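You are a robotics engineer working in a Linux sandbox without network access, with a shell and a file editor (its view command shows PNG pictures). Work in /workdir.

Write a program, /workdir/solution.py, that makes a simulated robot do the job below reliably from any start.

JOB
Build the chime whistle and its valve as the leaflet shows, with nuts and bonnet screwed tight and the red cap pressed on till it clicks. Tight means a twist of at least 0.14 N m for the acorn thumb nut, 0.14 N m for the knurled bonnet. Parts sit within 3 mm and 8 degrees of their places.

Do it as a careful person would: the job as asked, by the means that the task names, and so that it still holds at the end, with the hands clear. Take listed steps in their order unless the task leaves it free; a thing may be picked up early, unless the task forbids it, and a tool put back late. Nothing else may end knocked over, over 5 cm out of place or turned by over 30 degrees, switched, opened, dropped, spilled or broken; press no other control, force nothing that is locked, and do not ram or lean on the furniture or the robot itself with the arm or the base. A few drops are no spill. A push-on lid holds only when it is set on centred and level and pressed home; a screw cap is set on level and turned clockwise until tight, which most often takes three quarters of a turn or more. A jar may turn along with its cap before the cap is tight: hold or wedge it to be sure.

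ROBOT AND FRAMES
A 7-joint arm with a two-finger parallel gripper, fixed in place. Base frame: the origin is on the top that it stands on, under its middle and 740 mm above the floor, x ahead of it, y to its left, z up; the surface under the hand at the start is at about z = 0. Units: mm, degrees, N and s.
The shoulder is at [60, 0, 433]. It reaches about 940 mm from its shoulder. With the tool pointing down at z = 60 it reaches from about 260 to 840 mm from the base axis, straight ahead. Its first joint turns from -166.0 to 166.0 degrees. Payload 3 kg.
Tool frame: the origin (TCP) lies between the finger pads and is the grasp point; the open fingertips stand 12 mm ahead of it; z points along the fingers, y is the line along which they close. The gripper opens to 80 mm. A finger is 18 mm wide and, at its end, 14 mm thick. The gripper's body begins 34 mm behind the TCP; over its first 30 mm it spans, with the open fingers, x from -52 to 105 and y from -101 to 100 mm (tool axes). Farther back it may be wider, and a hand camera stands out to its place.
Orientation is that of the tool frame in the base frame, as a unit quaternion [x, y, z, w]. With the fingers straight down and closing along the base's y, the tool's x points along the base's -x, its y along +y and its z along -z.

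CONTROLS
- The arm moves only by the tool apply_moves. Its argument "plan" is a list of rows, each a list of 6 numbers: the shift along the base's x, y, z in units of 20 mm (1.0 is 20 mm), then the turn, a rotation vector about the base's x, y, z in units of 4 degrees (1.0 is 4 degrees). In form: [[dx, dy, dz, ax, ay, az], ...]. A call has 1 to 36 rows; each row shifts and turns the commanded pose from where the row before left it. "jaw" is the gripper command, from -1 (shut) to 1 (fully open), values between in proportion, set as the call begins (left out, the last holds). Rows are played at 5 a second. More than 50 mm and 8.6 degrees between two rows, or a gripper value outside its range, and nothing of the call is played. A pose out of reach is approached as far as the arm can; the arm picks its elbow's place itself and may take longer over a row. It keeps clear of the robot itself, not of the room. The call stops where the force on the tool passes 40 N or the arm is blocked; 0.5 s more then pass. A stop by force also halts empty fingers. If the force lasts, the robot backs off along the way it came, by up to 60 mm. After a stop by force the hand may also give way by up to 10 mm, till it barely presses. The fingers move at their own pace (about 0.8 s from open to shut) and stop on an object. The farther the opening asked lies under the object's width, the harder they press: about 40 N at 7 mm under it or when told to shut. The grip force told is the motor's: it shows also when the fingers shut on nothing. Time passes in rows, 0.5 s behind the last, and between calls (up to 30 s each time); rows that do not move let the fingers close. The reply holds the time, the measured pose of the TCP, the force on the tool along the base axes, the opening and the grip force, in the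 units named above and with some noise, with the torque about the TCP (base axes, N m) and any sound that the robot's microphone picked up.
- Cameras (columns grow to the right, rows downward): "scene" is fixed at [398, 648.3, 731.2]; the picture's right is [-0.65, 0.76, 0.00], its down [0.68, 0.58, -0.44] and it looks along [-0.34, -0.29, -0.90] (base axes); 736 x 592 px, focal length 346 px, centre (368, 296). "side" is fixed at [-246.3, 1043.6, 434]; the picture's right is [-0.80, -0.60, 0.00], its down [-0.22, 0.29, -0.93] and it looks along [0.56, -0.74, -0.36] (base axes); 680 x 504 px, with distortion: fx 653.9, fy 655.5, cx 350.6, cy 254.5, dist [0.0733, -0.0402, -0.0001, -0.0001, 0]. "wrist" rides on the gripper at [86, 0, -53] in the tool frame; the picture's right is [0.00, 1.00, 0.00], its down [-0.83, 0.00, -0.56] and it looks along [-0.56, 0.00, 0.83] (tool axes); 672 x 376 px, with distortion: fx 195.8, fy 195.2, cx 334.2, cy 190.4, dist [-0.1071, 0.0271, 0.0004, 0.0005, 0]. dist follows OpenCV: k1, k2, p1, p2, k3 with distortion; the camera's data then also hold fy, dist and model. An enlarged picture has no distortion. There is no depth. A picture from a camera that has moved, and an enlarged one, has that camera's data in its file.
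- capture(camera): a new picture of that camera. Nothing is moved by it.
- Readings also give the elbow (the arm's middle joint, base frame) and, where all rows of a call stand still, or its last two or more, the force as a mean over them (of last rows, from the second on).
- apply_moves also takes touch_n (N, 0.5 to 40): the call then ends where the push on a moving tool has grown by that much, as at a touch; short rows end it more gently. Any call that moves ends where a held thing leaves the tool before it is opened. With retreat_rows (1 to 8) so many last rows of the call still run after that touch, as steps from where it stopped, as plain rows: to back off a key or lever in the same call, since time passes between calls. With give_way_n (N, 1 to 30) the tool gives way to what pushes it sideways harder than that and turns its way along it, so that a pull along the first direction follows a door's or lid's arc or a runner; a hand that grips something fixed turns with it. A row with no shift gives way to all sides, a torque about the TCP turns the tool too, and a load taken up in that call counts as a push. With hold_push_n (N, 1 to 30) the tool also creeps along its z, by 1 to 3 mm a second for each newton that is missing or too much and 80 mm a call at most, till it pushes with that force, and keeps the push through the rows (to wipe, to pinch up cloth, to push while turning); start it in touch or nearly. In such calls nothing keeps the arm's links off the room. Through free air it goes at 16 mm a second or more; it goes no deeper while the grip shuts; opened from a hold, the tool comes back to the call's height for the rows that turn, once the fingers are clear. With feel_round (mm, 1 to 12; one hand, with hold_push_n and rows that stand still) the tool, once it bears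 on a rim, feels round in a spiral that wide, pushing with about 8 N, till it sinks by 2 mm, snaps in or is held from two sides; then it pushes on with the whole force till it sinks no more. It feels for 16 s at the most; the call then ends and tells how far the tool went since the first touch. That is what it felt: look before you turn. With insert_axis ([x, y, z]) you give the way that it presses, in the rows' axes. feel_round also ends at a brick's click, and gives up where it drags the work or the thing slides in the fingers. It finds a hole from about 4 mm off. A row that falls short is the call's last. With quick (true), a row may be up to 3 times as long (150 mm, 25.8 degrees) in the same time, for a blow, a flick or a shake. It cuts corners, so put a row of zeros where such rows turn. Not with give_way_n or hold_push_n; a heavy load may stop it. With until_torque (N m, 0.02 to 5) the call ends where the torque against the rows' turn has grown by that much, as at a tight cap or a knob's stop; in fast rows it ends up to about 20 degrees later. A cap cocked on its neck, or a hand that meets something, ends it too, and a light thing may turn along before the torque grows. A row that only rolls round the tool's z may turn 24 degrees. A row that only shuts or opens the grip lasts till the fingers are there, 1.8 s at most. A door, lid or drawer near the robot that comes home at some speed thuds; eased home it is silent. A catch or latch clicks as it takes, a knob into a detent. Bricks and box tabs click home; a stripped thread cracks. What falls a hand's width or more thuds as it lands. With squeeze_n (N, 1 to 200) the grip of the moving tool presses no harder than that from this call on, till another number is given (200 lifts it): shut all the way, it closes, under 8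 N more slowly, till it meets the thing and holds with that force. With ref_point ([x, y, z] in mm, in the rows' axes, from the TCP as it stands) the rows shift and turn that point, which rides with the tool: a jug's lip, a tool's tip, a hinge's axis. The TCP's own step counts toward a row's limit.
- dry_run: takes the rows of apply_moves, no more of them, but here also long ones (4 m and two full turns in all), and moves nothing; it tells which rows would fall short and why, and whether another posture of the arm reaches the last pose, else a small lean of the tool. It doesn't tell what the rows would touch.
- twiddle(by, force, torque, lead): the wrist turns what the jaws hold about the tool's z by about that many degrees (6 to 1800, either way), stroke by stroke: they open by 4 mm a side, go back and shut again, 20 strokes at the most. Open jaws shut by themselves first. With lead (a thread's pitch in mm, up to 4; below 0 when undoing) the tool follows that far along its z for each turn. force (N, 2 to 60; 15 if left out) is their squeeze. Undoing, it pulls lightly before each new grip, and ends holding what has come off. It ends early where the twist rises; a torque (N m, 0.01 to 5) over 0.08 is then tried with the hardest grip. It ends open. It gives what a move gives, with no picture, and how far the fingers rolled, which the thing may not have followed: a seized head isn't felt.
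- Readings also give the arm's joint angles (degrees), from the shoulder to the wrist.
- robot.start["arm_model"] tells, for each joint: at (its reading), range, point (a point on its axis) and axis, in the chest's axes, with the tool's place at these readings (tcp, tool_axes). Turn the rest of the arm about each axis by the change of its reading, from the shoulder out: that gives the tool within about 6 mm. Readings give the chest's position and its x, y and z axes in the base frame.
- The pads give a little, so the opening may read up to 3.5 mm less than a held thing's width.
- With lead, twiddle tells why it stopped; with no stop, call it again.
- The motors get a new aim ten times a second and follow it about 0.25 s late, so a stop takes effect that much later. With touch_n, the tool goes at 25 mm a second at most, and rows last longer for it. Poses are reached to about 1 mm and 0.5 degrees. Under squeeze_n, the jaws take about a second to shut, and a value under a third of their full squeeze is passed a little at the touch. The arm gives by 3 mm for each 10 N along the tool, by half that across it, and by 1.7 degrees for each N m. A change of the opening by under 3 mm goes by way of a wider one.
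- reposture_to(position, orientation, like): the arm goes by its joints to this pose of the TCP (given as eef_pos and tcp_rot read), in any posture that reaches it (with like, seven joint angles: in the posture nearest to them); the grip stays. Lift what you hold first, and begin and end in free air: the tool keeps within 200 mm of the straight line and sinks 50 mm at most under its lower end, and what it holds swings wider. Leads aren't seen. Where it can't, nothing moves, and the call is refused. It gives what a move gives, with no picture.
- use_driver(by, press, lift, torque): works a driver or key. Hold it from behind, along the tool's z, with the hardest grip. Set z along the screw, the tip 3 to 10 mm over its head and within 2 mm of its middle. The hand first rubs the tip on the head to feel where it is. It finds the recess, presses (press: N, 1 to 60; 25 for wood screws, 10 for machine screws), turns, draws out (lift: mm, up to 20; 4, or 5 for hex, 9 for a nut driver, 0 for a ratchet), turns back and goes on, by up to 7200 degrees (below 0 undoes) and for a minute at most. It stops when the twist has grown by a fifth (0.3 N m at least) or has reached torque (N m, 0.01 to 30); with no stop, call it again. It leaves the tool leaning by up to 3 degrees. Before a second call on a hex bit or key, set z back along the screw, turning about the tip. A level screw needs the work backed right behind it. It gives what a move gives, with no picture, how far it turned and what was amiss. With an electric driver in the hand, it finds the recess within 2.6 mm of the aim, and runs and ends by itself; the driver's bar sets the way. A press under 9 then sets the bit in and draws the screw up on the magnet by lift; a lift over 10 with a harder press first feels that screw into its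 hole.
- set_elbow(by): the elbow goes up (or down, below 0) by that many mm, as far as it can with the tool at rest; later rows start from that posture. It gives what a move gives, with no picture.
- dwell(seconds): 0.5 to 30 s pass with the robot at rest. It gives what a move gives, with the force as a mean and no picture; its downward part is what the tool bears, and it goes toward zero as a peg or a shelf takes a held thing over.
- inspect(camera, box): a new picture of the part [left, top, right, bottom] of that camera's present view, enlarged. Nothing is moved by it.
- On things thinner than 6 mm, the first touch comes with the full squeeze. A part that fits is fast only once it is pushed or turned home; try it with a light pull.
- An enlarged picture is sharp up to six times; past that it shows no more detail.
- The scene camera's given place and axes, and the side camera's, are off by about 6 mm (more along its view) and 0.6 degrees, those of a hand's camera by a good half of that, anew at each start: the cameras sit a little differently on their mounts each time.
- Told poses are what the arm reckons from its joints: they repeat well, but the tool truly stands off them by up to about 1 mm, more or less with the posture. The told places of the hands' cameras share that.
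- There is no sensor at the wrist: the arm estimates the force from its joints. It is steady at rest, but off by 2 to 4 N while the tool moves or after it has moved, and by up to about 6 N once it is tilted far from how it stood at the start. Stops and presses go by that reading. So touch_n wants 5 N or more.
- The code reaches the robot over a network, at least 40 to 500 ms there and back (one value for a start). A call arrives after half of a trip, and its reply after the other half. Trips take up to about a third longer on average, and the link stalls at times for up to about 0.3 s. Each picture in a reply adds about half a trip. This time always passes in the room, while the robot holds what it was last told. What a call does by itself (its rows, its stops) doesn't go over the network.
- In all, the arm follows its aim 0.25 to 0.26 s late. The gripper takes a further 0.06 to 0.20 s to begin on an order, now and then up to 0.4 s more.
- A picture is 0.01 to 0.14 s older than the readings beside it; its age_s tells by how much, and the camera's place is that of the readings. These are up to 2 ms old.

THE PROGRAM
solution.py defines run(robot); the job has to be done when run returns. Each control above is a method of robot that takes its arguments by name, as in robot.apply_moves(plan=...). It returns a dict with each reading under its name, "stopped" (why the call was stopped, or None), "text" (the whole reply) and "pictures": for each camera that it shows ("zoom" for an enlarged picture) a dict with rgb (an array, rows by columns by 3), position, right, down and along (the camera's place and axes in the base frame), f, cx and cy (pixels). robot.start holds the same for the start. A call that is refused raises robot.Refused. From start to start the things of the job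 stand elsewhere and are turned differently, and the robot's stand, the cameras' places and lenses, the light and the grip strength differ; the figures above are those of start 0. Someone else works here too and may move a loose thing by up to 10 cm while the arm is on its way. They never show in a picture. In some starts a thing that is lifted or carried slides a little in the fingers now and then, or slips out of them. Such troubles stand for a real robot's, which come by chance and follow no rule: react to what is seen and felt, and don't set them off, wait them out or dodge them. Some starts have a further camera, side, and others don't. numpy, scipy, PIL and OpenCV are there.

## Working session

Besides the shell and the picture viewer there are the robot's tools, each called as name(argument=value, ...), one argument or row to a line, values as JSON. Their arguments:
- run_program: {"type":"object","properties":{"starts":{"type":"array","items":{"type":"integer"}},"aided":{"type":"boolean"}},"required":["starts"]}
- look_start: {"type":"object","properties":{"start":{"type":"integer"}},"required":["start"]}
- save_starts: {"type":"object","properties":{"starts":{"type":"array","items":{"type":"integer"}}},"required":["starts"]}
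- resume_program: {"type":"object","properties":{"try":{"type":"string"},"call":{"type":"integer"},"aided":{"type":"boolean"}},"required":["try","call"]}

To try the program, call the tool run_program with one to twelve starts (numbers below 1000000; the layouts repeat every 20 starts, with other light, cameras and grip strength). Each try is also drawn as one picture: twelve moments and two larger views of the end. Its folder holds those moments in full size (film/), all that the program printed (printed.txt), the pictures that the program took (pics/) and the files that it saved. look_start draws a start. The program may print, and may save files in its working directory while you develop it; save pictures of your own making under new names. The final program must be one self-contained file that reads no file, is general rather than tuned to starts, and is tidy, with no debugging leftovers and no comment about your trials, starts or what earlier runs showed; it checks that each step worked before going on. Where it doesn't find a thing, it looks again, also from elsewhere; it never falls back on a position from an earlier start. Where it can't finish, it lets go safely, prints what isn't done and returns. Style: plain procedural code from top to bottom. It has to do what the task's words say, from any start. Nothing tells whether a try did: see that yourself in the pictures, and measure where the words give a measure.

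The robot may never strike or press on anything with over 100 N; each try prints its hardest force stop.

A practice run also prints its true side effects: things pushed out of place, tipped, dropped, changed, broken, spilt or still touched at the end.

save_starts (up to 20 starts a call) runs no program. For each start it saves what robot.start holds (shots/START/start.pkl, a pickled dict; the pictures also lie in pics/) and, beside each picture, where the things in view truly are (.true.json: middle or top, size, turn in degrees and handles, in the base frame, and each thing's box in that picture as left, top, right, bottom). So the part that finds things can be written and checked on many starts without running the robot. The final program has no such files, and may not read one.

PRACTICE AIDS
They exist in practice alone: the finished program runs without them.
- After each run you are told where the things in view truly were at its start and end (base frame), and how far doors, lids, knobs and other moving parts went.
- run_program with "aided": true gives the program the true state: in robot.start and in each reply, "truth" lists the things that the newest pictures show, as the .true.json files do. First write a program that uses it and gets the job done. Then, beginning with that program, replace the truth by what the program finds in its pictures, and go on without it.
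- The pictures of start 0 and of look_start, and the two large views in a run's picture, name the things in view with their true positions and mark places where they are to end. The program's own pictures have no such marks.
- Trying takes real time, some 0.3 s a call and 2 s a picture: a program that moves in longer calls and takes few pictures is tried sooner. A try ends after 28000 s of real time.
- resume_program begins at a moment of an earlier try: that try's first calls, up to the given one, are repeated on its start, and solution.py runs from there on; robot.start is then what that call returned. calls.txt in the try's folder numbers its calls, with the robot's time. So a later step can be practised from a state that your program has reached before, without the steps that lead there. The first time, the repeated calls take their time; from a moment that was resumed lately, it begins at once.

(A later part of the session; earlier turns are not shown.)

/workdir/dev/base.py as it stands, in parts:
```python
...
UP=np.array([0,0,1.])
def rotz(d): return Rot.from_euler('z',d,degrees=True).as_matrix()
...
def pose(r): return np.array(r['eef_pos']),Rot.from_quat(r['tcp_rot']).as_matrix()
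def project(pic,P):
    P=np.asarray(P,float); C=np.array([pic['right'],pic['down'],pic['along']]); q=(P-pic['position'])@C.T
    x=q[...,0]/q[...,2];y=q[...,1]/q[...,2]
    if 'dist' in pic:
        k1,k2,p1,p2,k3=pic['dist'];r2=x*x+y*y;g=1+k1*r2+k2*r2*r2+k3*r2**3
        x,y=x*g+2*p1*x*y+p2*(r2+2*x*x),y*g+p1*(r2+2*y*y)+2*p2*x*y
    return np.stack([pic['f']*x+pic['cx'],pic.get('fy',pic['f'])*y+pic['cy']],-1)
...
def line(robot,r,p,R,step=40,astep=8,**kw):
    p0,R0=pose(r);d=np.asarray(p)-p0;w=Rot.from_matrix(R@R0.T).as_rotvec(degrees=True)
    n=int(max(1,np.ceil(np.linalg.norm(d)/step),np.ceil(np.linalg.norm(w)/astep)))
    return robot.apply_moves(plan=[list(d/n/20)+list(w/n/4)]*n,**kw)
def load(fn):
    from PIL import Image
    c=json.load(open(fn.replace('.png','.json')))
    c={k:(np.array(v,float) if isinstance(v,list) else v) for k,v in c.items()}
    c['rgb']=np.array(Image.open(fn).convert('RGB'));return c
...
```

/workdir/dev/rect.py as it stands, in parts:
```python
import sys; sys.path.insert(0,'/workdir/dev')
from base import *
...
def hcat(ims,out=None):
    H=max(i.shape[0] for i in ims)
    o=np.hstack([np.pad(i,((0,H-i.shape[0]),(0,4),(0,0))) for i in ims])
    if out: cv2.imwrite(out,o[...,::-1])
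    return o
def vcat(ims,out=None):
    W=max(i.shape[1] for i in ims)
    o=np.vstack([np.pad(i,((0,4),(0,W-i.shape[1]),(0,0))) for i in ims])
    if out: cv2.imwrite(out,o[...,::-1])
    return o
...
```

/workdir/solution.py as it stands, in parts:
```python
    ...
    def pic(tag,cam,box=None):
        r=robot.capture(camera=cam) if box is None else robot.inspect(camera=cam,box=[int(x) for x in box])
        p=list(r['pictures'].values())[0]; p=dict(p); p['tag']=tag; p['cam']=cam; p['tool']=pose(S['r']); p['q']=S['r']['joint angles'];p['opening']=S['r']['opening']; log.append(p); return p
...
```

View /workdir/pics/a.png

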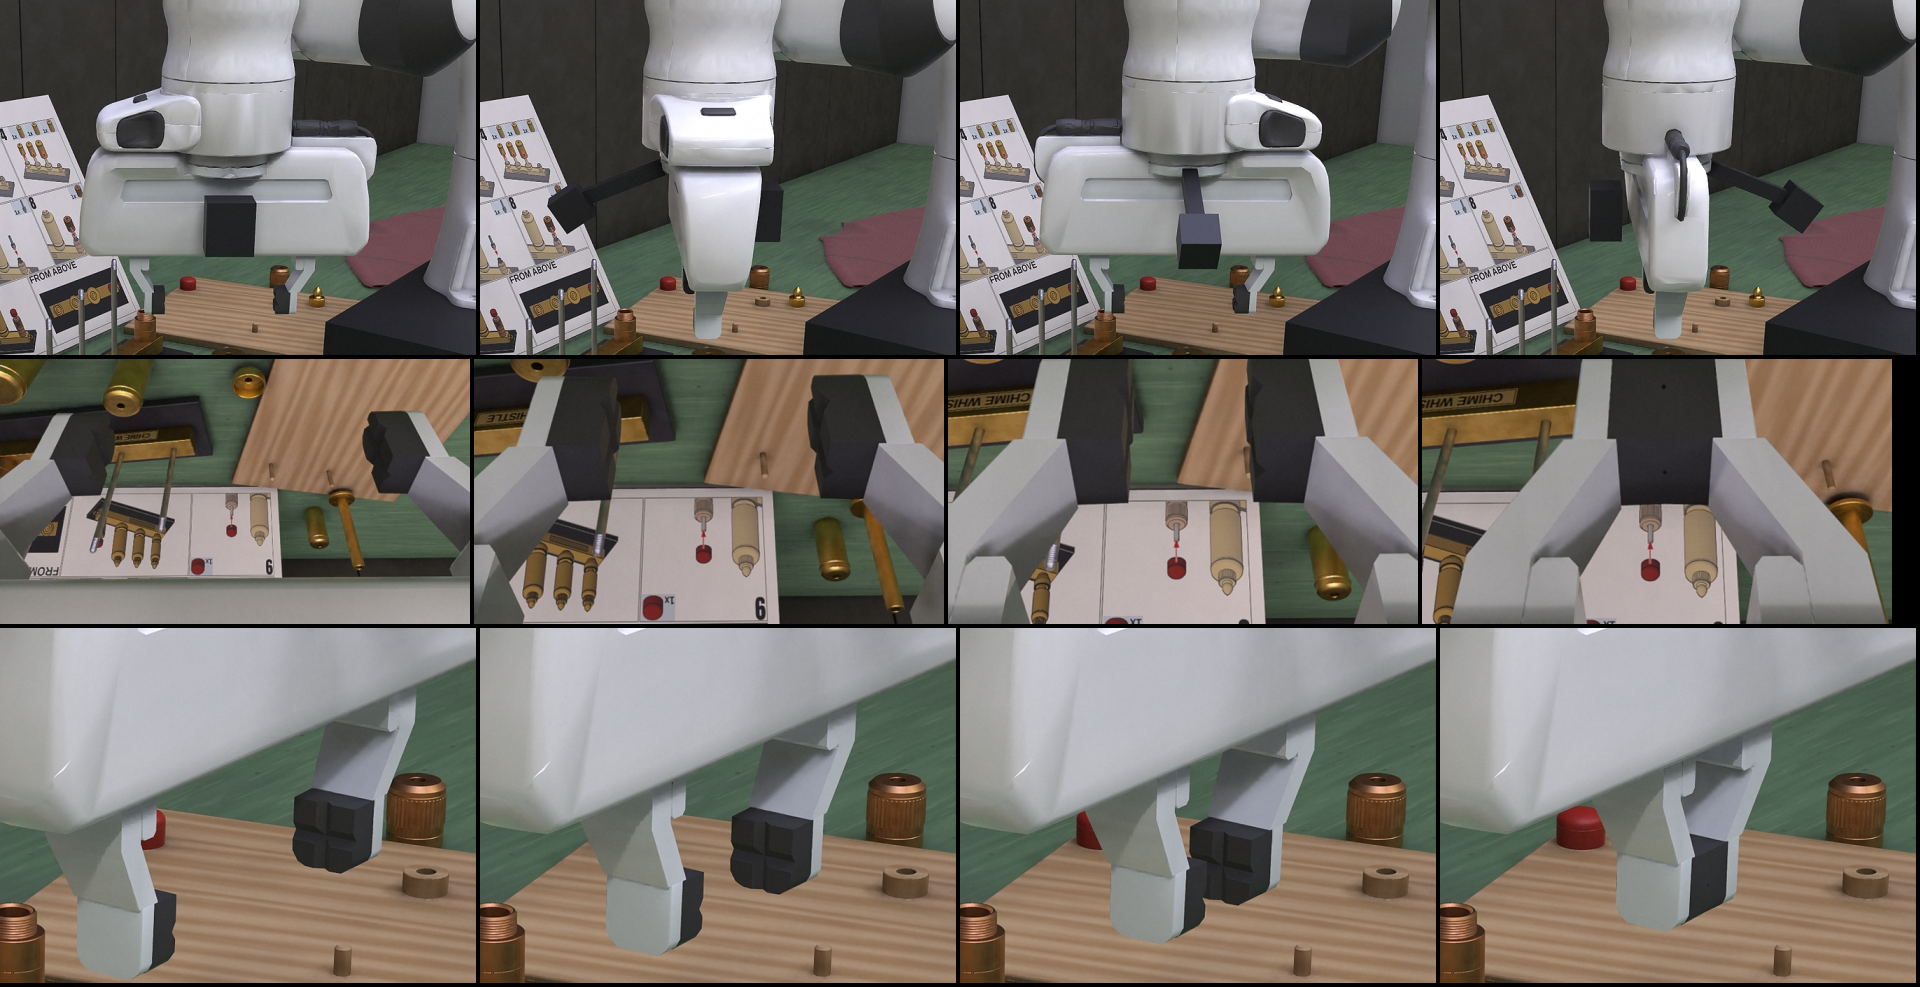

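View /workdir/pics/b.png

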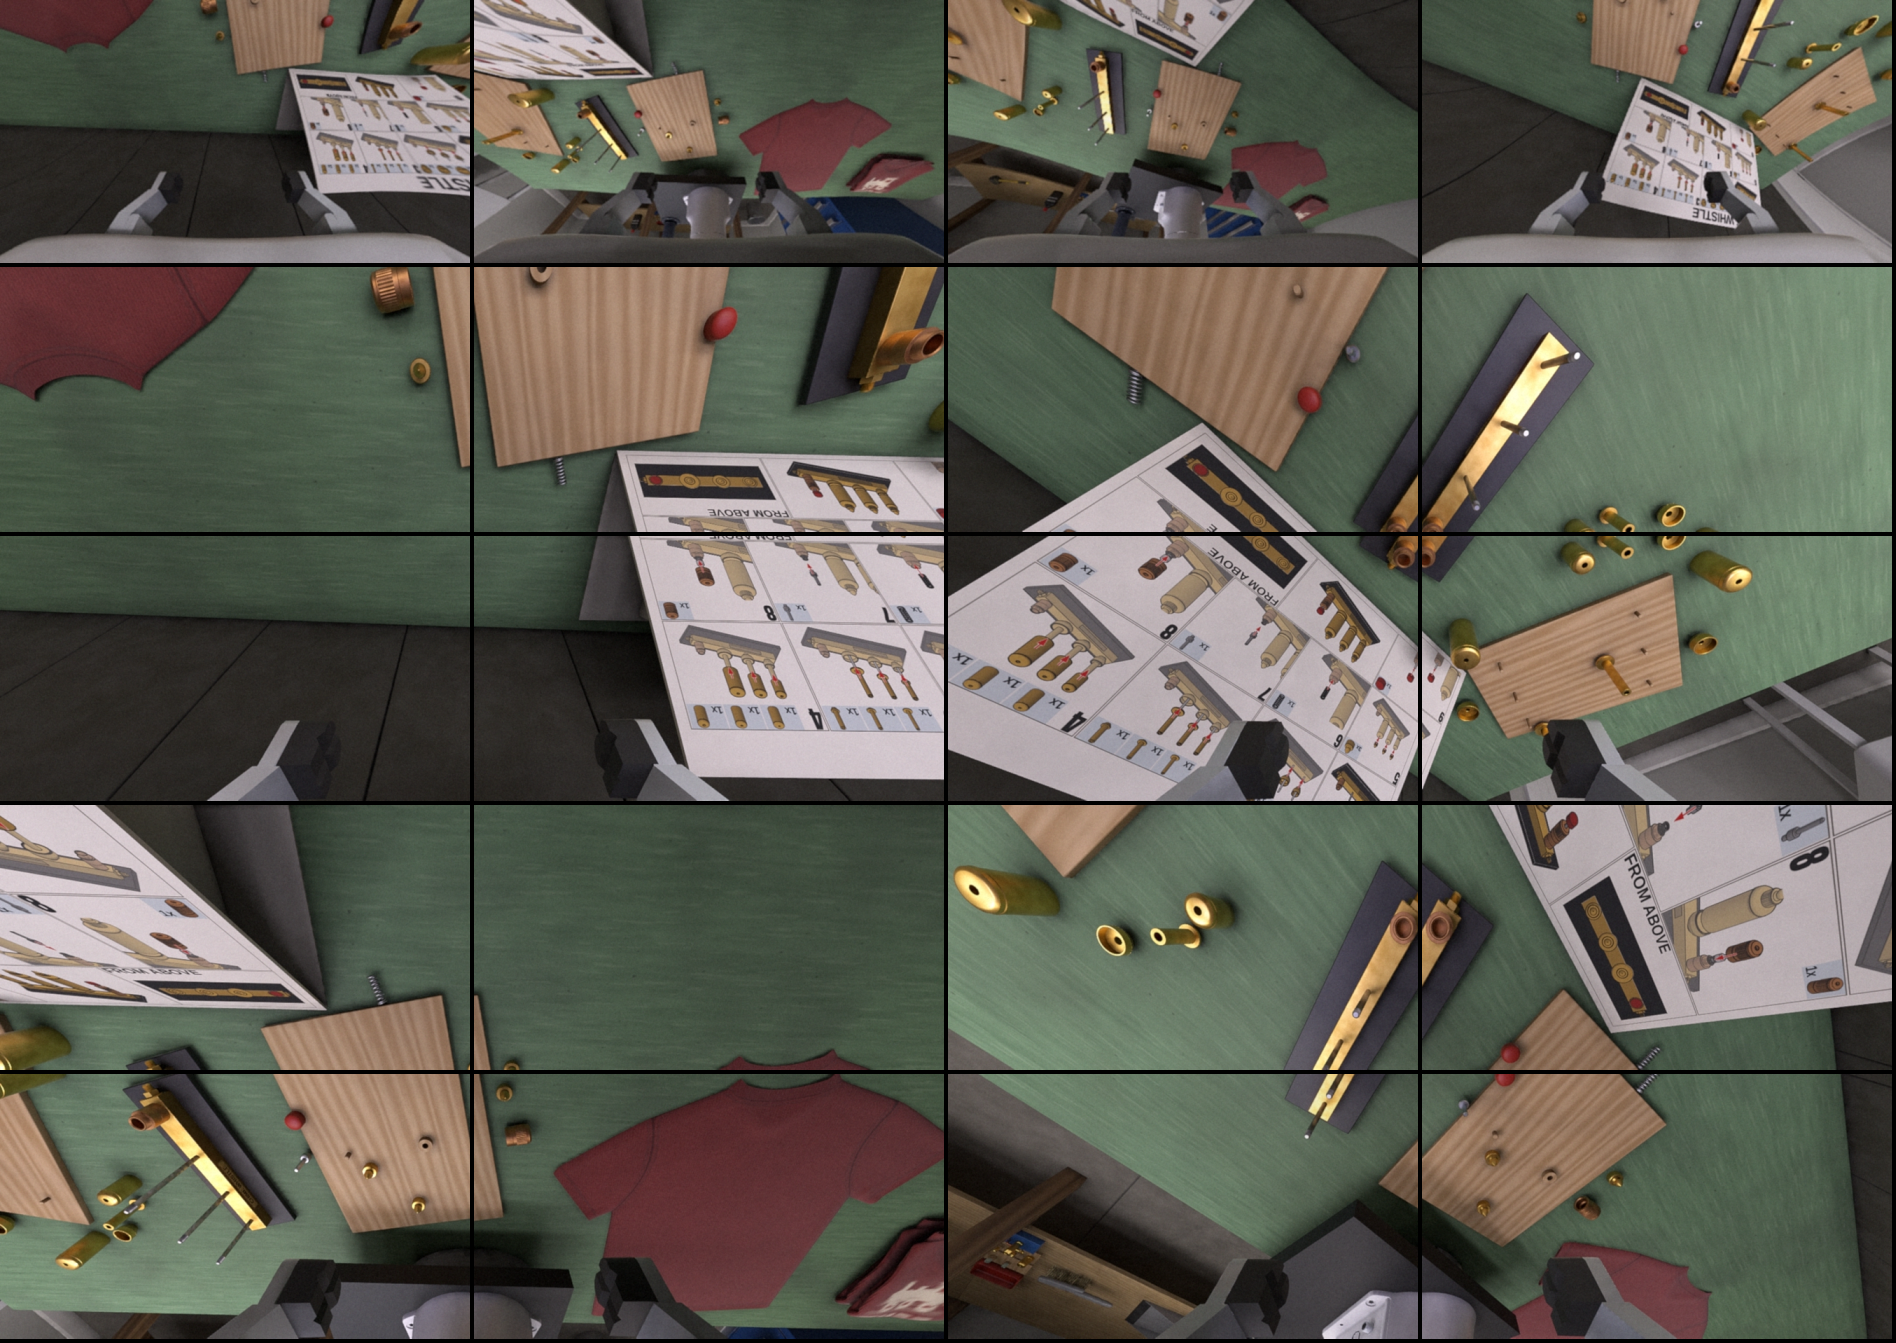

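```bash
cd /workdir; python3 - <<'E'
import sys; sys.path.insert(0,'/workdir/dev')
from rect import *
def plane(pic,O,e1,e2,a,b,S,step):
    r,h=np.meshgrid(np.arange(a[0],a[1],1/S),np.arange(b[1],b[0],-1/S))
    u=project(pic,O+r[...,None]*e1+h[...,None]*e2).astype('f4')-.5
    im=cv2.remap(pic['rgb'],u[...,0],u[...,1],cv2.INTER_CUBIC);im=np.clip((im/255.)**.7*255,0,255).astype('u1');g=im.copy()
    for x in range(a[0]//step*step,a[1],step):
        X=int((x-a[0])*S);cv2.line(g,(X,0),(X,9999),(255,0,0),1)
        for I in(im,g):cv2.putText(I,str(x),(X,12),0,.35,(0,255,255))
    for y in range(b[0]//step*step,b[1],step):
        Y=int((b[1]-y)*S);cv2.line(g,(0,Y),(9999,Y),(255,0,0),1)
        for I in(im,g):cv2.putText(I,str(y),(0,Y),0,.35,(0,255,255))
    return cv2.addWeighted(im,.6,g,.4,0)
L=pickle.load(open('runs/005_start0/log.pkl','rb'))
h=[p for p in L if p['tag']=='hand' and p['cam']=='side']
ims=[]
for k,ax in((0,1),(3,0)):
    p,R=h[k]['tool'];ims.append(plane(h[k],p,R[:,ax],-R[:,2],(-120,120),(-20,220),2.8,20))
m=[p for p in L if p['tag']=='man'];M=rotz(-83);O=np.array([354,301,0.])
ims.append(vcat([plane(m[1],O+[0,0,12],M[:,0],M[:,1],(-140,140),(-55,55),2.2,20),plane(m[1],O,M[:,0],UP,(-140,140),(-10,160),2.2,20)]))
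z=[p['rgb'] for p in L if p['tag']=='manz'];rs=lambda i,s=.7:cv2.resize(i,None,fx=s,fy=s,interpolation=cv2.INTER_AREA)
vcat([hcat(ims),hcat([rs(i) for i in z[:4]]),hcat([rs(i['rgb']) for i in m[2:6]])],'pics/a.png')
E
```

```text
(no output)
```

View /workdir/pics/a.png

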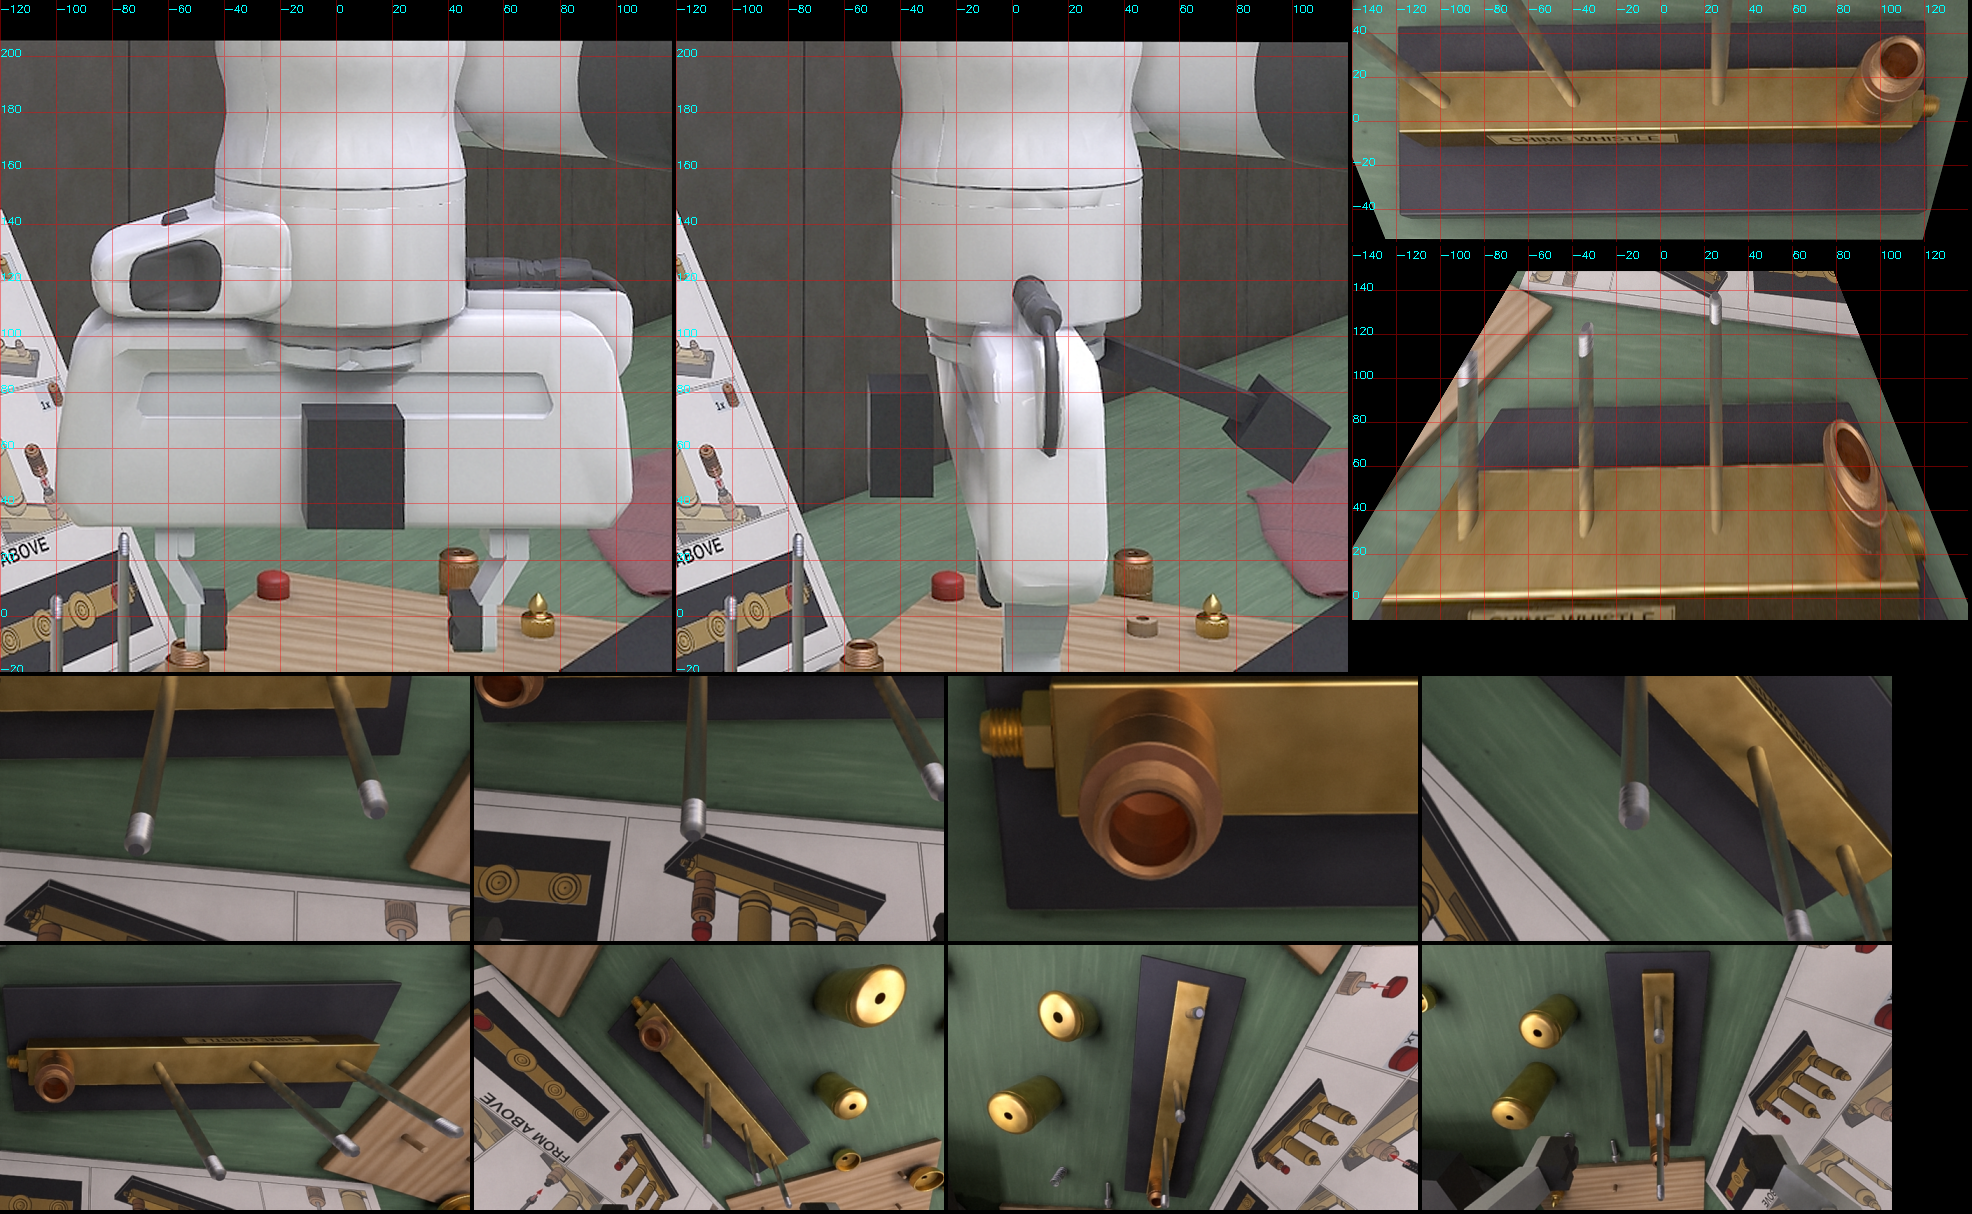

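```bash
cd /workdir; python3 - <<'E'
import sys; sys.path.insert(0,'/workdir/dev')
from rect import *
np.set_printoptions(precision=2,suppress=True,linewidth=160)
for s in (0,8):
  L=pickle.load(open(f'runs/005_start{s}/log.pkl','rb'))
  last=None
  for p in L:
    if p['cam']!='wrist' or p['tag'] in('fing','manz') or (p['tag']=='tile' and last=='tile'): last=p['tag'];continue
    last=p['tag']
    t,R=p['tool'];Rc=np.array([p['right'],p['down'],p['along']]).T
    print(s,p['tag'],t,R.T@(p['position']-t),Rot.from_matrix(R.T@Rc).as_rotvec(degrees=True),p['f'],p['cx'],p['cy'])
E
```

```text
0 wide [ 454.  -217.6  330.3] [ 85.72  -0.25 -53.37] [-26.68 -26.87  86.98] 195.8 334.2 190.4
0 tile [ 454.  -217.6  330.3] [ 85.67  -0.33 -53.38] [-26.67 -26.89  86.98] 438.1 647.3 477.7
0 wide [ 410.4 -193.5  330.4] [ 86.53   0.26 -53.19] [-26.75 -26.83  87.23] 195.8 334.2 190.4
0 tile [ 410.4 -193.5  330.4] [ 86.53   0.26 -53.19] [-26.76 -26.84  87.24] 438.1 647.3 477.7
0 wide [458.4  37.6 330. ] [ 86.44   0.18 -53.81] [-26.55 -26.8   87.02] 195.8 334.2 190.4
0 tile [458.4  37.6 330. ] [ 86.41   0.48 -53.81] [-26.52 -26.83  87.03] 438.1 647.3 477.7
0 wide [508.   41.4 330.3] [ 85.9   -0.17 -53.25] [-26.86 -26.81  87.14] 195.8 334.2 190.4
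0 tile [508.   41.4 330.3] [ 86.    -0.16 -53.26] [-26.87 -26.81  87.13] 438.1 647.3 477.7
0 wide [406.3 287.2 330.1] [ 86.1   -0.66 -53.28] [-26.75 -26.84  87.22] 195.8 334.2 190.4
0 tile [406.3 287.2 330.1] [ 86.08  -0.81 -53.28] [-26.76 -26.84  87.26] 438.1 647.3 477.7
0 wide [368.4 254.7 329.5] [ 86.51   0.83 -53.54] [-26.81 -26.87  87.23] 195.8 334.2 190.4
0 tile [368.4 254.7 329.5] [ 86.51   0.83 -53.54] [-26.82 -26.88  87.25] 438.1 647.3 477.7
0 wide [170.8 383.9 330.1] [ 85.99   0.77 -53.54] [-26.81 -26.83  87.17] 195.8 334.2 190.4
0 tile [170.8 383.9 330.1] [ 85.95   0.99 -53.54] [-26.77 -26.87  87.19] 438.1 647.3 477.7
0 wide [185.  431.9 330.2] [ 86.55  -0.33 -53.76] [-26.73 -26.76  87.19] 195.8 334.2 190.4
0 tile [185.  431.9 330.2] [ 86.52  -0.42 -53.76] [-26.74 -26.75  87.18] 438.1 647.3 477.7
0 man [346.7 360.6 175.4] [ 85.79  -0.7  -52.63] [-26.76 -26.9   86.97] 567.1 497.5 269.9
0 man [355.8 281.  180.4] [ 85.19  -0.42 -53.51] [-26.62 -26.94  87.08] 554.9 270.1 269.7
0 man [364.1 216.4 180.2] [ 85.69  -0.36 -53.81] [-26.68 -26.96  87.09] 496.6 91.6 269.8
0 man [356.5 281.2 199.8] [ 86.49  -0.51 -52.98] [-26.83 -26.93  87.14] 334.7 339.3 281.2
0 man [354.3 301.1 199.9] [ 85.78   0.   -53.5 ] [-26.87 -26.84  87.05] 324.7 316.5 320.8
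0 man [347.  360.9 170.6] [ 85.76  -0.13 -53.43] [-26.86 -26.78  87.17] 333.4 337.3 184.9
0 man [364.7 216.5 179.8] [ 86.31   0.29 -53.71] [-26.92 -26.76  87.16] 351.8 575.7 388.1
0 man [353.4 301.1 199.3] [ 86.73   0.07 -53.47] [-26.8  -26.74  87.09] 623.1 335.3 317.9
8 wide [509.5  23.4 330.2] [ 86.79   0.61 -54.1 ] [-26.84 -26.77  87.04] 195.8 334.2 190.4
8 tile [509.5  23.4 330.2] [ 86.68   0.81 -54.1 ] [-26.82 -26.78  87.02] 438.1 647.3 477.7
8 wide [459.4  21.5 330.3] [ 86.54  -0.33 -54.  ] [-26.76 -26.8   87.06] 195.8 334.2 190.4
8 tile [459.4  21.5 330.3] [ 86.54  -0.33 -54.  ] [-26.76 -26.81  87.08] 438.1 647.3 477.7
8 wide [415.9 182.5 330.1] [ 86.77  -0.76 -54.21] [-26.72 -26.74  87.02] 195.8 334.2 190.4
8 tile [415.9 182.5 330.1] [ 86.77  -0.54 -54.21] [-26.66 -26.79  87.03] 438.1 647.3 477.7
8 wide [460.4 204.8 330.4] [ 86.44   0.57 -54.09] [-26.86 -26.78  87.05] 195.8 334.2 190.4
8 tile [460.4 204.8 330.4] [ 86.44   0.57 -54.09] [-26.87 -26.78  87.02] 438.1 647.3 477.7
8 wide [342.4 349.9 330.2] [ 86.07   0.64 -54.37] [-26.74 -26.84  87.09] 195.8 334.2 190.4
8 tile [342.4 349.9 330.2] [ 86.07   0.64 -54.37] [-26.74 -26.84  87.09] 438.1 647.3 477.7
8 wide [310.5 312.1 330.1] [ 86.81  -0.41 -54.16] [-26.78 -26.64  87.02] 195.8 334.2 190.4
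8 tile [310.5 312.1 330.1] [ 86.81  -0.41 -54.26] [-26.77 -26.64  87.02] 438.1 647.3 477.7
8 wide [161.5 386.4 330.1] [ 87.03   0.12 -54.01] [-26.71 -26.8   87.13] 195.8 334.2 190.4
8 tile [161.5 386.4 330.1] [ 86.99   0.34 -53.91] [-26.67 -26.85  87.14] 438.1 647.3 477.7
8 wide [174.2 435.4 329.6] [ 86.04   0.16 -54.06] [-26.83 -26.94  87.01] 195.8 334.2 190.4
8 tile [174.2 435.4 329.6] [ 86.02   0.06 -54.06] [-26.84 -26.93  87.  ] 438.1 647.3 477.7
```

```bash
cd /workdir; mkdir -p src; cat > src/10_shapes.py <<'E'
# ---------------------------------------------------------------- the kit

def turned(profile, pieces, colour, **more):
    """A lathe-turned part. The profile runs (radius, height) from the foot up the outside and back
    down the inside; pieces are the height ranges in which the outside is convex."""
    profile = np.array(profile, float)
    along = np.roll(profile, -1, 0) - profile
    normal = np.column_stack([along[:, 1], -along[:, 0]]) / np.linalg.norm(along, axis=1)[:, None]
    radius, height = profile.max(0)
    solid = np.zeros((int(height * 10) + 3, int(radius * 10) + 3), np.uint8)
    cv2.fillPoly(solid, [np.rint(profile * 10 + [0, 1]).astype(np.int32)], 1)
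    solid = cv2.erode(solid, np.ones((3, 3), np.uint8))
    outside = profile[:np.flatnonzero(profile[:, 1] == height)[0] + 1]
    rings = []
    for low, high, widest in pieces:
        ring = outside[(outside[:, 1] >= low) & (outside[:, 1] <= high) & (outside[:, 0] <= widest)]
        rings.append(np.vstack([np.column_stack([r * CIRCLE, np.full(len(CIRCLE), h)]) for r, h in ring]))
    sharp = (normal * np.roll(normal, 1, 0)).sum(1) < 0.8
    return dict(profile=profile, normal=normal, sharp=sharp & (profile[:, 0] > 0.5), solid=solid, rings=rings,
                radius=radius, height=height, colour=colour, **more)


def chamber(r):
    profile = [(3.5, 0), (8, 0), (8, 2), (4.2 + 0.6 * r, 6.8), (r, 11.5), (r, 21), (r - 2, 21), (r - 2, 11.5), (3.5, 11.5)]
    return turned(profile, [(0, 21, r)], 'brass', kind='chamber', rest=90 - np.degrees(np.arctan2(r - 8, 11.5)))


def spindle(r, h):
    profile = [(3.5, 0), (6.5, 0), (6.5, 6.5), (r, 6.5), (r, 9.5), (6.5, 9.5), (6.5, h), (3.5, h)]
    return turned(profile, [(0, h, 6.5), (6.5, 9.5, r)], 'brass', kind='spindle',
                  rest=90 + np.degrees(np.arctan2(r - 6.5, h - 9.5)))


def bell(r, h):
    profile = [(r - 1.5, 0), (r, 0), (r, h - 7.5), (r + 0.4, h - 6.5), (r - 0.2, h - 5.5), (r - 0.3, h - 3), (r - 1.3, h - 1.2),
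               (r - 3, h - 0.3), (r - 5, h), (3.5, h), (3.5, h - 3), (r - 1.5, h - 3)]
    return turned(profile, [(0, h, r + 1)], 'brass', kind='bell', rest=90)


SHAPES = {
    'small chamber': chamber(13), 'middle chamber': chamber(16), 'large chamber': chamber(19),
    'small spindle': spindle(10.5, 57), 'middle spindle': spindle(13.5, 70), 'large spindle': spindle(16.5, 84),
    'small bell': bell(13, 45), 'middle bell': bell(16, 58), 'large bell': bell(19, 72),
    'nut': turned([(3.3, 0), (10.1, 0), (10.1, 10), (9, 11), (5.5, 11), (3.6, 13), (5.2, 14.8), (6, 17), (5.6, 19.5),
                   (3.8, 22.3), (0.6, 25), (0, 25), (0, 10), (3.3, 10)],
                  [(0, 11, 11), (13, 25, 7)], 'brass', kind='nut', rest=117),
    'spring': turned([(4.5, 0), (5.75, 0), (5.75, 30), (4.5, 30)], [(0, 30, 6)], 'steel', kind='spring', rest=90),
    'plunger': turned([(0, 0), (3, 0), (4, 1), (4, 9), (6.3, 9), (6.3, 18), (3, 18), (3, 43.5), (2.5, 44), (0, 44)],
                      [(0, 9, 4), (9, 18, 7), (18, 44, 3)], 'steel', kind='plunger', rest=97),
    'bonnet': turned([(9.2, 0), (13, 0), (13, 30), (10.5, 33), (3.5, 33), (3.5, 24), (9.2, 24)],
                     [(0, 33, 13)], 'copper', kind='bonnet', rest=90),
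    'cap': turned([(3, 0), (11, 0), (11, 11), (10, 13), (7, 14.5), (0.1, 15), (0, 15), (0, 9), (3, 9)],
                  [(0, 15, 11)], 'red', kind='cap', rest=90),
}
E
cat > src/00_head.py <<'E'
"""Builds the chime whistle and its valve in the order that the leaflet shows."""

import cv2
import numpy as np
from scipy.spatial.transform import Rotation

UP = np.array([0.0, 0.0, 1.0])
CIRCLE = np.column_stack([np.cos(np.arange(20) * np.pi / 10), np.sin(np.arange(20) * np.pi / 10)])
E
cat > src/20_geom.py <<'E'
# ---------------------------------------------------------------- geometry

def unit(v):
    v = np.asarray(v, float)
    return v / np.maximum(np.linalg.norm(v, axis=-1, keepdims=True), 1e-9)


def turn(axis, degrees):
    """Rotation matrices about the x, y or z axis (0, 1 or 2)."""
    a = np.radians(np.asarray(degrees, float))
    i, j = (axis + 1) % 3, (axis + 2) % 3
    m = np.zeros(a.shape + (3, 3))
    m[..., axis, axis] = 1
    m[..., i, i] = m[..., j, j] = np.cos(a)
    m[..., j, i] = np.sin(a)
    m[..., i, j] = -np.sin(a)
    return m


def spin(vector):
    """The rotation matrix of a rotation vector given in degrees."""
    return Rotation.from_rotvec(np.array(vector, float), degrees=True).as_matrix()


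def spin_of(matrix):
    return Rotation.from_matrix(matrix).as_rotvec(degrees=True)


def angle_between(a, b):
    return np.degrees(np.arccos(np.clip(np.dot(unit(a), unit(b)), -1, 1)))


def heading(v):
    return np.degrees(np.arctan2(v[1], v[0]))


def pointing(azimuth, tilt):
    """The unit vector that leans from upright by tilt, towards azimuth."""
    return turn(2, azimuth) @ turn(1, tilt) @ UP


def frame_about(axis, towards=(1.0, 0.013, 0.007)):
    first = unit(towards - np.dot(towards, axis) * axis)
    return np.column_stack([first, np.cross(axis, first), axis])


def tool_frame(azimuth, tilt=0.0):
    """The tool pointing down with its camera towards azimuth; a positive tilt raises the camera."""
    return turn(2, azimuth) @ turn(1, -np.asarray(tilt, float)) @ np.diag([1.0, -1.0, -1.0])


def placed(pose, points):
    """Points given in the frame of a level thing at pose (x, y, yaw), in the base frame."""
    return np.asarray(points, float) @ turn(2, pose[2]).T + [pose[0], pose[1], 0]


def relative(pose, points):
    return (np.asarray(points, float) - [pose[0], pose[1], 0]) @ turn(2, pose[2])


def corners(low, high):
    return np.array([[x, y, z] for x in (low[0], high[0]) for y in (low[1], high[1]) for z in (low[2], high[2])], float)


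def box_distance(points, low, high):
    """Signed distance of points from an axis-parallel box."""
    d = np.maximum(low - points, points - high)
    return np.linalg.norm(np.maximum(d, 0), axis=-1) + np.minimum(d.max(-1), 0)


def crosses_box(points, eye, low, high):
    """Whether the line of sight from each point to the eye passes through an axis-parallel box."""
    way = eye - points
    way = np.where(np.abs(way) < 1e-9, 1e-9, way)
    a, b = (low - points) / way, (high - points) / way
    return np.maximum(np.minimum(a, b).max(-1), 0) < np.minimum(np.maximum(a, b).min(-1), 1)
E
cat > src/30_camera.py <<'E'
# ---------------------------------------------------------------- pictures

def as_view(picture):
    """A picture with its camera: told_p and told_R as reported, p and R as corrected."""
    axes = np.array([picture['right'], picture['down'], picture['along']], float)
    u, _, vt = np.linalg.svd(axes)
    place = np.array(picture['position'], float)
    return dict(rgb=np.asarray(picture['rgb']), p=place, R=u @ vt, told_p=place, told_R=u @ vt,
                f=np.array([picture['f'], picture.get('fy', picture['f'])], float),
                c=np.array([picture['cx'], picture['cy']], float) - 0.5, dist=picture.get('dist'))


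def correct(view, error):
    """Applies a mounting error (shift in mm, turn in degrees, both in the camera's axes)."""
    view['p'] = view['told_p'] + error[:3] @ view['told_R']
    view['R'] = spin(error[3:]) @ view['told_R']
    return view


def project(view, points):
    """Pixel places of points; those behind the camera come to lie far outside the picture."""
    q = (np.asarray(points, float) - view['p']) @ view['R'].T
    xy = q[..., :2] / np.maximum(q[..., 2:], 1e-3)
    if view['dist'] is not None:
        r2 = np.minimum((xy ** 2).sum(-1, keepdims=True), 4.0)
        xy = xy * (1 + view['dist'][0] * r2 + view['dist'][1] * r2 ** 2)
    return np.clip(xy * view['f'] + view['c'], -2e4, 2e4)


def sight(view, pixels):
    """Unit rays through pixels."""
    seen = (np.asarray(pixels, float) - view['c']) / view['f']
    xy = seen
    if view['dist'] is not None:
        for _ in range(12):
            r2 = np.minimum((xy ** 2).sum(-1, keepdims=True), 4.0)
            xy = seen / (1 + view['dist'][0] * r2 + view['dist'][1] * r2 ** 2)
    return unit(xy @ view['R'][:2] + view['R'][2])


def at_height(view, pixels, z):
    rays = sight(view, pixels)
    return view['p'] + rays * ((z - view['p'][2]) / np.minimum(rays[..., 2:], -1e-3))


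def in_picture(view, pixels, border=0):
    height, width = view['rgb'].shape[:2]
    return np.all((pixels >= border) & (pixels <= [width - 1 - border, height - 1 - border]), -1)


def sample(image, pixels):
    """Interpolated values of an image at pixel places; zero outside it."""
    flat = pixels.reshape(-1, 2).astype(np.float32)
    count = len(flat)
    flat = np.vstack([flat, np.zeros((-count % 512 + 512, 2), np.float32)]).reshape(-1, 512, 2)
    values = cv2.remap(image, flat, None, cv2.INTER_LINEAR)
    return values.reshape((-1,) + image.shape[2:])[:count].reshape(pixels.shape[:-1] + image.shape[2:])


def gradients(view):
    """Colour gradients in which changes of hue count for more than changes of brightness."""
    if 'gradients' not in view:
        log = np.log(cv2.GaussianBlur(view['rgb'].astype(np.float32), (0, 0), 1.2) + 12)
        tone = np.dstack([0.6 * log.mean(2), 1.5 * (log[..., 0] - log[..., 1]), log[..., 2] - log[..., :2].mean(2)])
        view['gradients'] = [cv2.Sobel(tone, cv2.CV_32F, dx, 1 - dx, scale=0.125) for dx in (1, 0)]
    return view['gradients']


# ---------------------------------------------------------------- fitting models to edges

def outline(shape, foot, axis, eye, step=1.0):
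    """Points on the edges of a turned part that can be seen from the eye, and their directions."""
    frame = frame_about(axis, eye - foot + 1e-6)
    far, _, high = (eye - foot) @ frame
    profile, normal = shape['profile'], shape['normal']
    points, tangents = [], []
    for k, (r, h) in enumerate(profile):
        phi = np.linspace(0, 2 * np.pi, max(12, int(2 * np.pi * r / step)), endpoint=False)
        facing = [n[0] * (far * np.cos(phi) - r) + n[1] * (high - h) > 0 for n in (normal[k - 1], normal[k])]
        phi = phi[(facing[0] | facing[1]) if shape['sharp'][k] else (facing[0] != facing[1]) & (r > 0.5)]
        points.append(np.column_stack([r * np.cos(phi), r * np.sin(phi), np.full(len(phi), h)]))
        tangents.append(np.column_stack([-np.sin(phi), np.cos(phi), 0 * phi]))
        dr, dh = profile[(k + 1) % len(profile)] - profile[k]
        cosine = (r * normal[k, 0] - normal[k, 1] * (high - h)) / (far * normal[k, 0] + 1e-9)
        if dh > 0 and abs(cosine) < 1:
            count = max(1, int(np.hypot(dr, dh) / step))
            share = (np.arange(count)[:, None] + 0.5) / count
            for sine in (np.sqrt(1 - cosine ** 2), -np.sqrt(1 - cosine ** 2)):
                way = np.array([dr * cosine, dr * sine, dh])
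                points.append([r * cosine, r * sine, h] + share * way)
                tangents.append(np.tile(unit(way), (count, 1)))
    points, tangents = np.vstack(points), np.vstack(tangents)
    reach = np.arange(0.8, np.hypot(2 * shape['radius'], shape['height']), 0.7)
    path = points[:, None] + unit([far, 0, high] - points)[:, None] * reach[:, None]
    rows = np.clip(np.rint(path[..., 2] * 10 + 1).astype(int), 0, shape['solid'].shape[0] - 1)
    columns = np.minimum(np.rint(np.hypot(path[..., 0], path[..., 1]) * 10).astype(int), shape['solid'].shape[1] - 1)
    clear = ~shape['solid'][rows, columns].any(1)
    return foot + points[clear] @ frame.T, tangents[clear] @ frame.T


def edge_profiles(view, points, tangents, span):
    """Edge strength across model edges, span mm to either side of each."""
    pixels = project(view, points)
    along = unit(project(view, points + 0.2 * tangents) - pixels)
    across = along[:, ::-1] * [1, -1]
    scale = view['f'][0] / np.median((points - view['p']) @ view['R'][2])
    offsets = np.arange(-int(span * scale) - 3, int(span * scale) + 4, 1.0)
    spots = pixels[:, None] + offsets[:, None] * across[:, None]
    slope = 0
    for slide in (-2, 0, 2):
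        gx, gy = (sample(g, spots + slide * along[:, None]) for g in gradients(view))
        slope = slope + gx * across[:, None, :1] + gy * across[:, None, 1:]
    strength = np.linalg.norm(slope, axis=2) / 3 * in_picture(view, spots, 3)
    return pixels, across, offsets, strength, scale


def fit_edges(views, model, start, prior, spans, keep=None):
    """Fits parameters so that the model's edges lie on the pictures' edges.

    model(view, values) gives visible edge points, their directions and a function that projects
    those points for other values. prior holds how far each value may be expected to stray from
    start; spans are the search widths in mm, round by round. Gives the values, the share of the
    model's edges that found support, and the values' standard errors."""
    values, prior = np.array(start, float), np.array(prior, float)
    support, normal = 0.0, np.diag(prior ** -2)
    for span in spans:
        rows = []
        for view in views:
            points, tangents, reproject = model(view, values)
            use = in_picture(view, project(view, points), 4) & ~behind_hand(view, points)
            if keep is not None:
                use &= keep(view, points)
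            if use.sum() < 8:
                continue
            pixels, across, offsets, strength, scale = edge_profiles(view, points[use], tangents[use], 2 * span)
            left, middle, right = strength[:, :-2], strength[:, 1:-1], strength[:, 2:]
            peak = (middle > left) & (middle >= right)
            where = offsets[1:-1] + 0.5 * np.clip((right - left) / np.maximum(2 * middle - left - right, 1e-6), -1, 1)
            worth = peak * middle ** 2 / (middle ** 2 + EDGE_CONTRAST ** 2)
            jacobian = np.stack([((reproject(values + 0.01 * e)[use] - pixels) * across).sum(1) / 0.01
                                 for e in np.eye(len(values))], 1)
            rows.append((jacobian / scale, where / scale, worth, np.full(len(pixels), np.hypot(span, 0.7 / scale))))
        if not rows:
            return values, 0.0, prior
        change = np.zeros(len(values))
        for _ in range(5):
            normal, pull, found = np.diag(prior ** -2), (start - values) / prior ** 2, []
            for jacobian, where, worth, width in rows:
                vote = worth * np.exp(-0.5 * ((where - (jacobian @ change)[:, None]) / width[:, None]) ** 2)
                found.append(vote.max(1))
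                vote = vote / (vote.sum(1, keepdims=True) + 0.3) / (8 * width[:, None] ** 2)
                normal += jacobian.T @ (jacobian * vote.sum(1)[:, None])
                pull += jacobian.T @ (vote * where).sum(1)
            change = np.linalg.solve(normal, pull)
        values = values + change
        support = np.concatenate(found).mean()
    return values, support, np.sqrt(np.diag(np.linalg.inv(normal)))


def behind_hand(view, points):
    """Whether the fingers or the gripper's body hide points in a picture from the wrist."""
    hidden = np.zeros(points.shape[:-1], bool)
    if 'tool' in view:
        p, R, opening = view['tool']
        local, eye = (points - p) @ R, (view['p'] - p) @ R
        for low, high in hand_boxes(opening)[:7]:
            hidden |= crosses_box(local, eye, low - 0.7, high + 0.7)
    return hidden


def part_model(shape, pose_of, step=1.0):
    """The edge model of a turned part whose foot and axis are pose_of(values)."""
    def model(view, values):
        foot, axis = pose_of(values)
        points, tangents = outline(shape, foot, axis, view['p'], step)

        def reproject(other):
            new_foot, new_axis = pose_of(other)
            return project(view, new_foot + (points - foot) + np.cross(np.cross(axis, new_axis), points - foot))
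        return points, tangents, reproject
    return model


def best_shift(view, points, tangents, span):
    """The shift across the line of sight, of up to span mm, that lays edges best on the picture."""
    use = in_picture(view, project(view, points), 4) & ~behind_hand(view, points)
    if use.sum() < 8:
        return np.zeros(3)
    points = points[use]
    pixels = project(view, points)
    across = unit(project(view, points + 0.2 * tangents[use]) - pixels)[:, ::-1] * [1, -1]
    scale = view['f'][0] / np.median((points - view['p']) @ view['R'][2])
    steps = np.arange(-span * scale, span * scale + 1, max(1.5, span * scale / 24))
    shifts = np.stack(np.meshgrid(steps, steps), -1).reshape(-1, 2)
    every = max(1, len(pixels) // 200)
    gx, gy = (sample(g, pixels[::every] + shifts[:, None]) for g in gradients(view))
    strength = ((gx * across[::every, :1] + gy * across[::every, 1:]) ** 2).sum(2)
    other = ((gx * across[::every, 1:] - gy * across[::every, :1]) ** 2).sum(2)
    score = (strength / (strength + 3 * other + EDGE_CONTRAST ** 2)).mean(1)
    return shifts[score.argmax()] / scale @ view['R'][:2]
E
cat > src/15_hand.py <<'E'
EDGE_CONTRAST = 0.012


def hand_boxes(opening):
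    """The hand as boxes in the tool frame: fingers first, then body, camera and wrist."""
    gap = opening / 2
    boxes = []
    for x, inner, outer, back, front in ((9, 0, 14, -10, 12), (10, 7, 21, -22, -10), (10.5, 12, 26.5, -34, -22)):
        boxes += [((-x, gap + inner, back), (x, gap + outer, front)), ((-x, -gap - outer, back), (x, -gap - inner, front))]
    boxes += [((-21, -102, -70), (21, 102, -34)), ((-32, -104, -128), (32, 104, -62)), ((-53, -18, -88), (-20, 18, -41)),
              ((72, -15, -90), (113, 15, -46)), ((30, -7, -102), (80, 7, -66)), ((-46, -46, -260), (46, 46, -104)),
              ((-72, -90, -150), (72, 0, -104))]
    return np.array(boxes, float)
E
cat > build.sh <<'E'
cd /workdir; for f in src/*.py; do cat $f; echo; echo; done | cat -s | python3 -c "
import sys,re
t=sys.stdin.read().rstrip()+'\n'
t=re.sub(r'\n+(def |# -{20})',r'\n\n\n\1',t)
t=re.sub(r'(# -{20}[^\n]*)\n+',r'\1\n\n',t)
t=re.sub(r'(\n    [^\n]*)\n\n([A-Z_]+ = )',r'\1\n\n\n\2',t)
print(t,end='')" > core.py
E
sh build.sh
cat > dev/dv.py <<'E'
import sys,pickle,json,time,glob; sys.path.insert(0,'/workdir'); sys.path.insert(0,'/workdir/dev')
from core import *
import core
from rect import hcat,vcat
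from base import load,shot
np.set_printoptions(precision=2,suppress=True,linewidth=170)
def rs(i,s=.7): return cv2.resize(i,None,fx=s,fy=s,interpolation=cv2.INTER_AREA)
def dots(im,v,P,col=(0,255,255),r=1):
    for u in project(v,P): cv2.circle(im,(int(u[0]*8),int(u[1]*8)),r*6,col,-1,cv2.LINE_AA,3)
    return im
def txt(im,t,y=14,col=(255,255,0),x=3): cv2.putText(im,str(t),(int(x),int(y)),0,.45,col,1,cv2.LINE_AA);return im
def grid(ims,n,out=None): return vcat([hcat(ims[i:i+n]) for i in range(0,len(ims),n)],out)
def bright(im,g=.75): return np.clip((im/255.)**g*255,0,255).astype('u1')
def truth(s):
    d={}
    for c in ('scene','wrist','side'):
        try:
            for t in json.load(open(f'/workdir/shots/{s}/pics/000_{c}.true.json'))['things']: d[(t['name'],tuple(t['centre']))]=t
        except FileNotFoundError: pass
    out=[]
    for t in d.values():
        n=t['name'].replace('whistle ','').replace('steam ','').replace('valve ','').replace('acorn thumb ','').replace('knurled ','')
        out.append(dict(t,name=n,centre=np.array(t['centre'])))
    return out
E
cat > dev/t1.py <<'E'
from dv import *
L=lambda n,r='004_start0':as_view(load(f'/workdir/runs/{r}/pics/{n:03d}_zoom.png'))
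ims=[]
cases=[(L(1),'small chamber',[125,365,0],UP),(L(4),'middle chamber',[265,470,0],UP),(L(7),'large chamber',[185,554,10],UP),(L(12),'nut',[295,-64,10],UP),(L(6),'middle bell',[249,362,0],UP),(L(5),'middle spindle',[269,742,0],UP),
(L(22),'small chamber',[125,365,0],UP),(L(47),'middle bell',[249,362,0],UP),(L(62),'bonnet',[377,-113,0],UP),
(L(52),'plunger',[304,152,6],None),(L(27),'small spindle',[127,622,9],None),(L(3,'004_start16'),'nut',[171,-342,8],None)]
for v,n,c,ax in cases:
    sh=SHAPES[n];best=None
    for az in ([0] if ax is not None else range(0,360,15)):
        a=UP if ax is not None else pointing(az,sh['rest']);foot=np.array(c,float)-(0 if ax is not None else a*sh['height']/2)
        foot=foot+best_shift(v,*outline(sh,foot,a,v['p']),8);F=frame_about(a)
        po=lambda x,foot=foot,F=F:(foot+x[:3]-F@[np.radians(x[3])*10,np.radians(x[4])*10,0],unit(F@[np.radians(x[3]),np.radians(x[4]),1]))
        t=time.time();x,s,e=fit_edges([v],part_model(sh,po),np.zeros(5),[4,4,4]+([.01,.01] if ax is not None else [8,8]),[1.5,1,.6,.4,.25,.2]);t=time.time()-t
        if best is None or s>best[0]:best=(s,po(x),e,t)
    s,(f,a),e,t=best;print(n,round(s,2),f,a,e,round(t,2))
    ims.append(txt(dots(bright(v['rgb']),v,outline(sh,f,a,v['p'])[0]),n))
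grid(ims,3,'/workdir/pics/a.png')
E
cd dev; python3 t1.py
```

```text
small chamber 0.68 [124.4  362.25  -0.9 ] [-0.  0.  1.] [1.12 2.05 1.26 0.01 0.01] 0.04
middle chamber 0.7 [266.08 467.5   -0.64] [-0.  0.  1.] [1.34 1.5  1.1  0.01 0.01] 0.04
large chamber 0.75 [184.68 553.9   10.13] [-0.  0.  1.] [0.97 1.1  0.92 0.01 0.01] 0.05
nut 0.66 [291.4  -67.13  10.62] [-0.  0.  1.] [1.48 3.06 1.15 0.01 0.01] 0.03
middle bell 0.83 [247.83 360.71   1.12] [ 0. -0.  1.] [0.89 1.23 0.72 0.01 0.01] 0.04
middle spindle 0.74 [268.78 743.29   1.62] [ 0. -0.  1.] [1.05 0.61 0.83 0.01 0.01] 0.04
small chamber 0.76 [124.89 367.65  -7.43] [ 0. -0.  1.] [0.08 0.34 0.59 0.01 0.01] 0.03
middle bell 0.53 [250.5  366.47  -4.56] [-0. -0.  1.] [0.16 0.29 0.54 0.01 0.01] 0.04
bonnet 0.82 [ 380.44 -113.38   -6.99] [-0.  0.  1.] [0.3  0.11 0.54 0.01 0.01] 0.03
plunger 0.6 [311.15 131.29   3.74] [-0.19  0.97 -0.11] [0.56 0.3  1.62 0.57 1.2 ] 0.02
small spindle 0.77 [155.38 620.99   4.19] [-0.99  0.12 -0.1 ] [0.12 0.44 0.79 0.81 0.36] 0.03
nut 0.71 [ 177.61 -332.57   15.57] [-0.69 -0.56 -0.45] [0.18 0.46 0.88 0.61 0.61] 0.03
```

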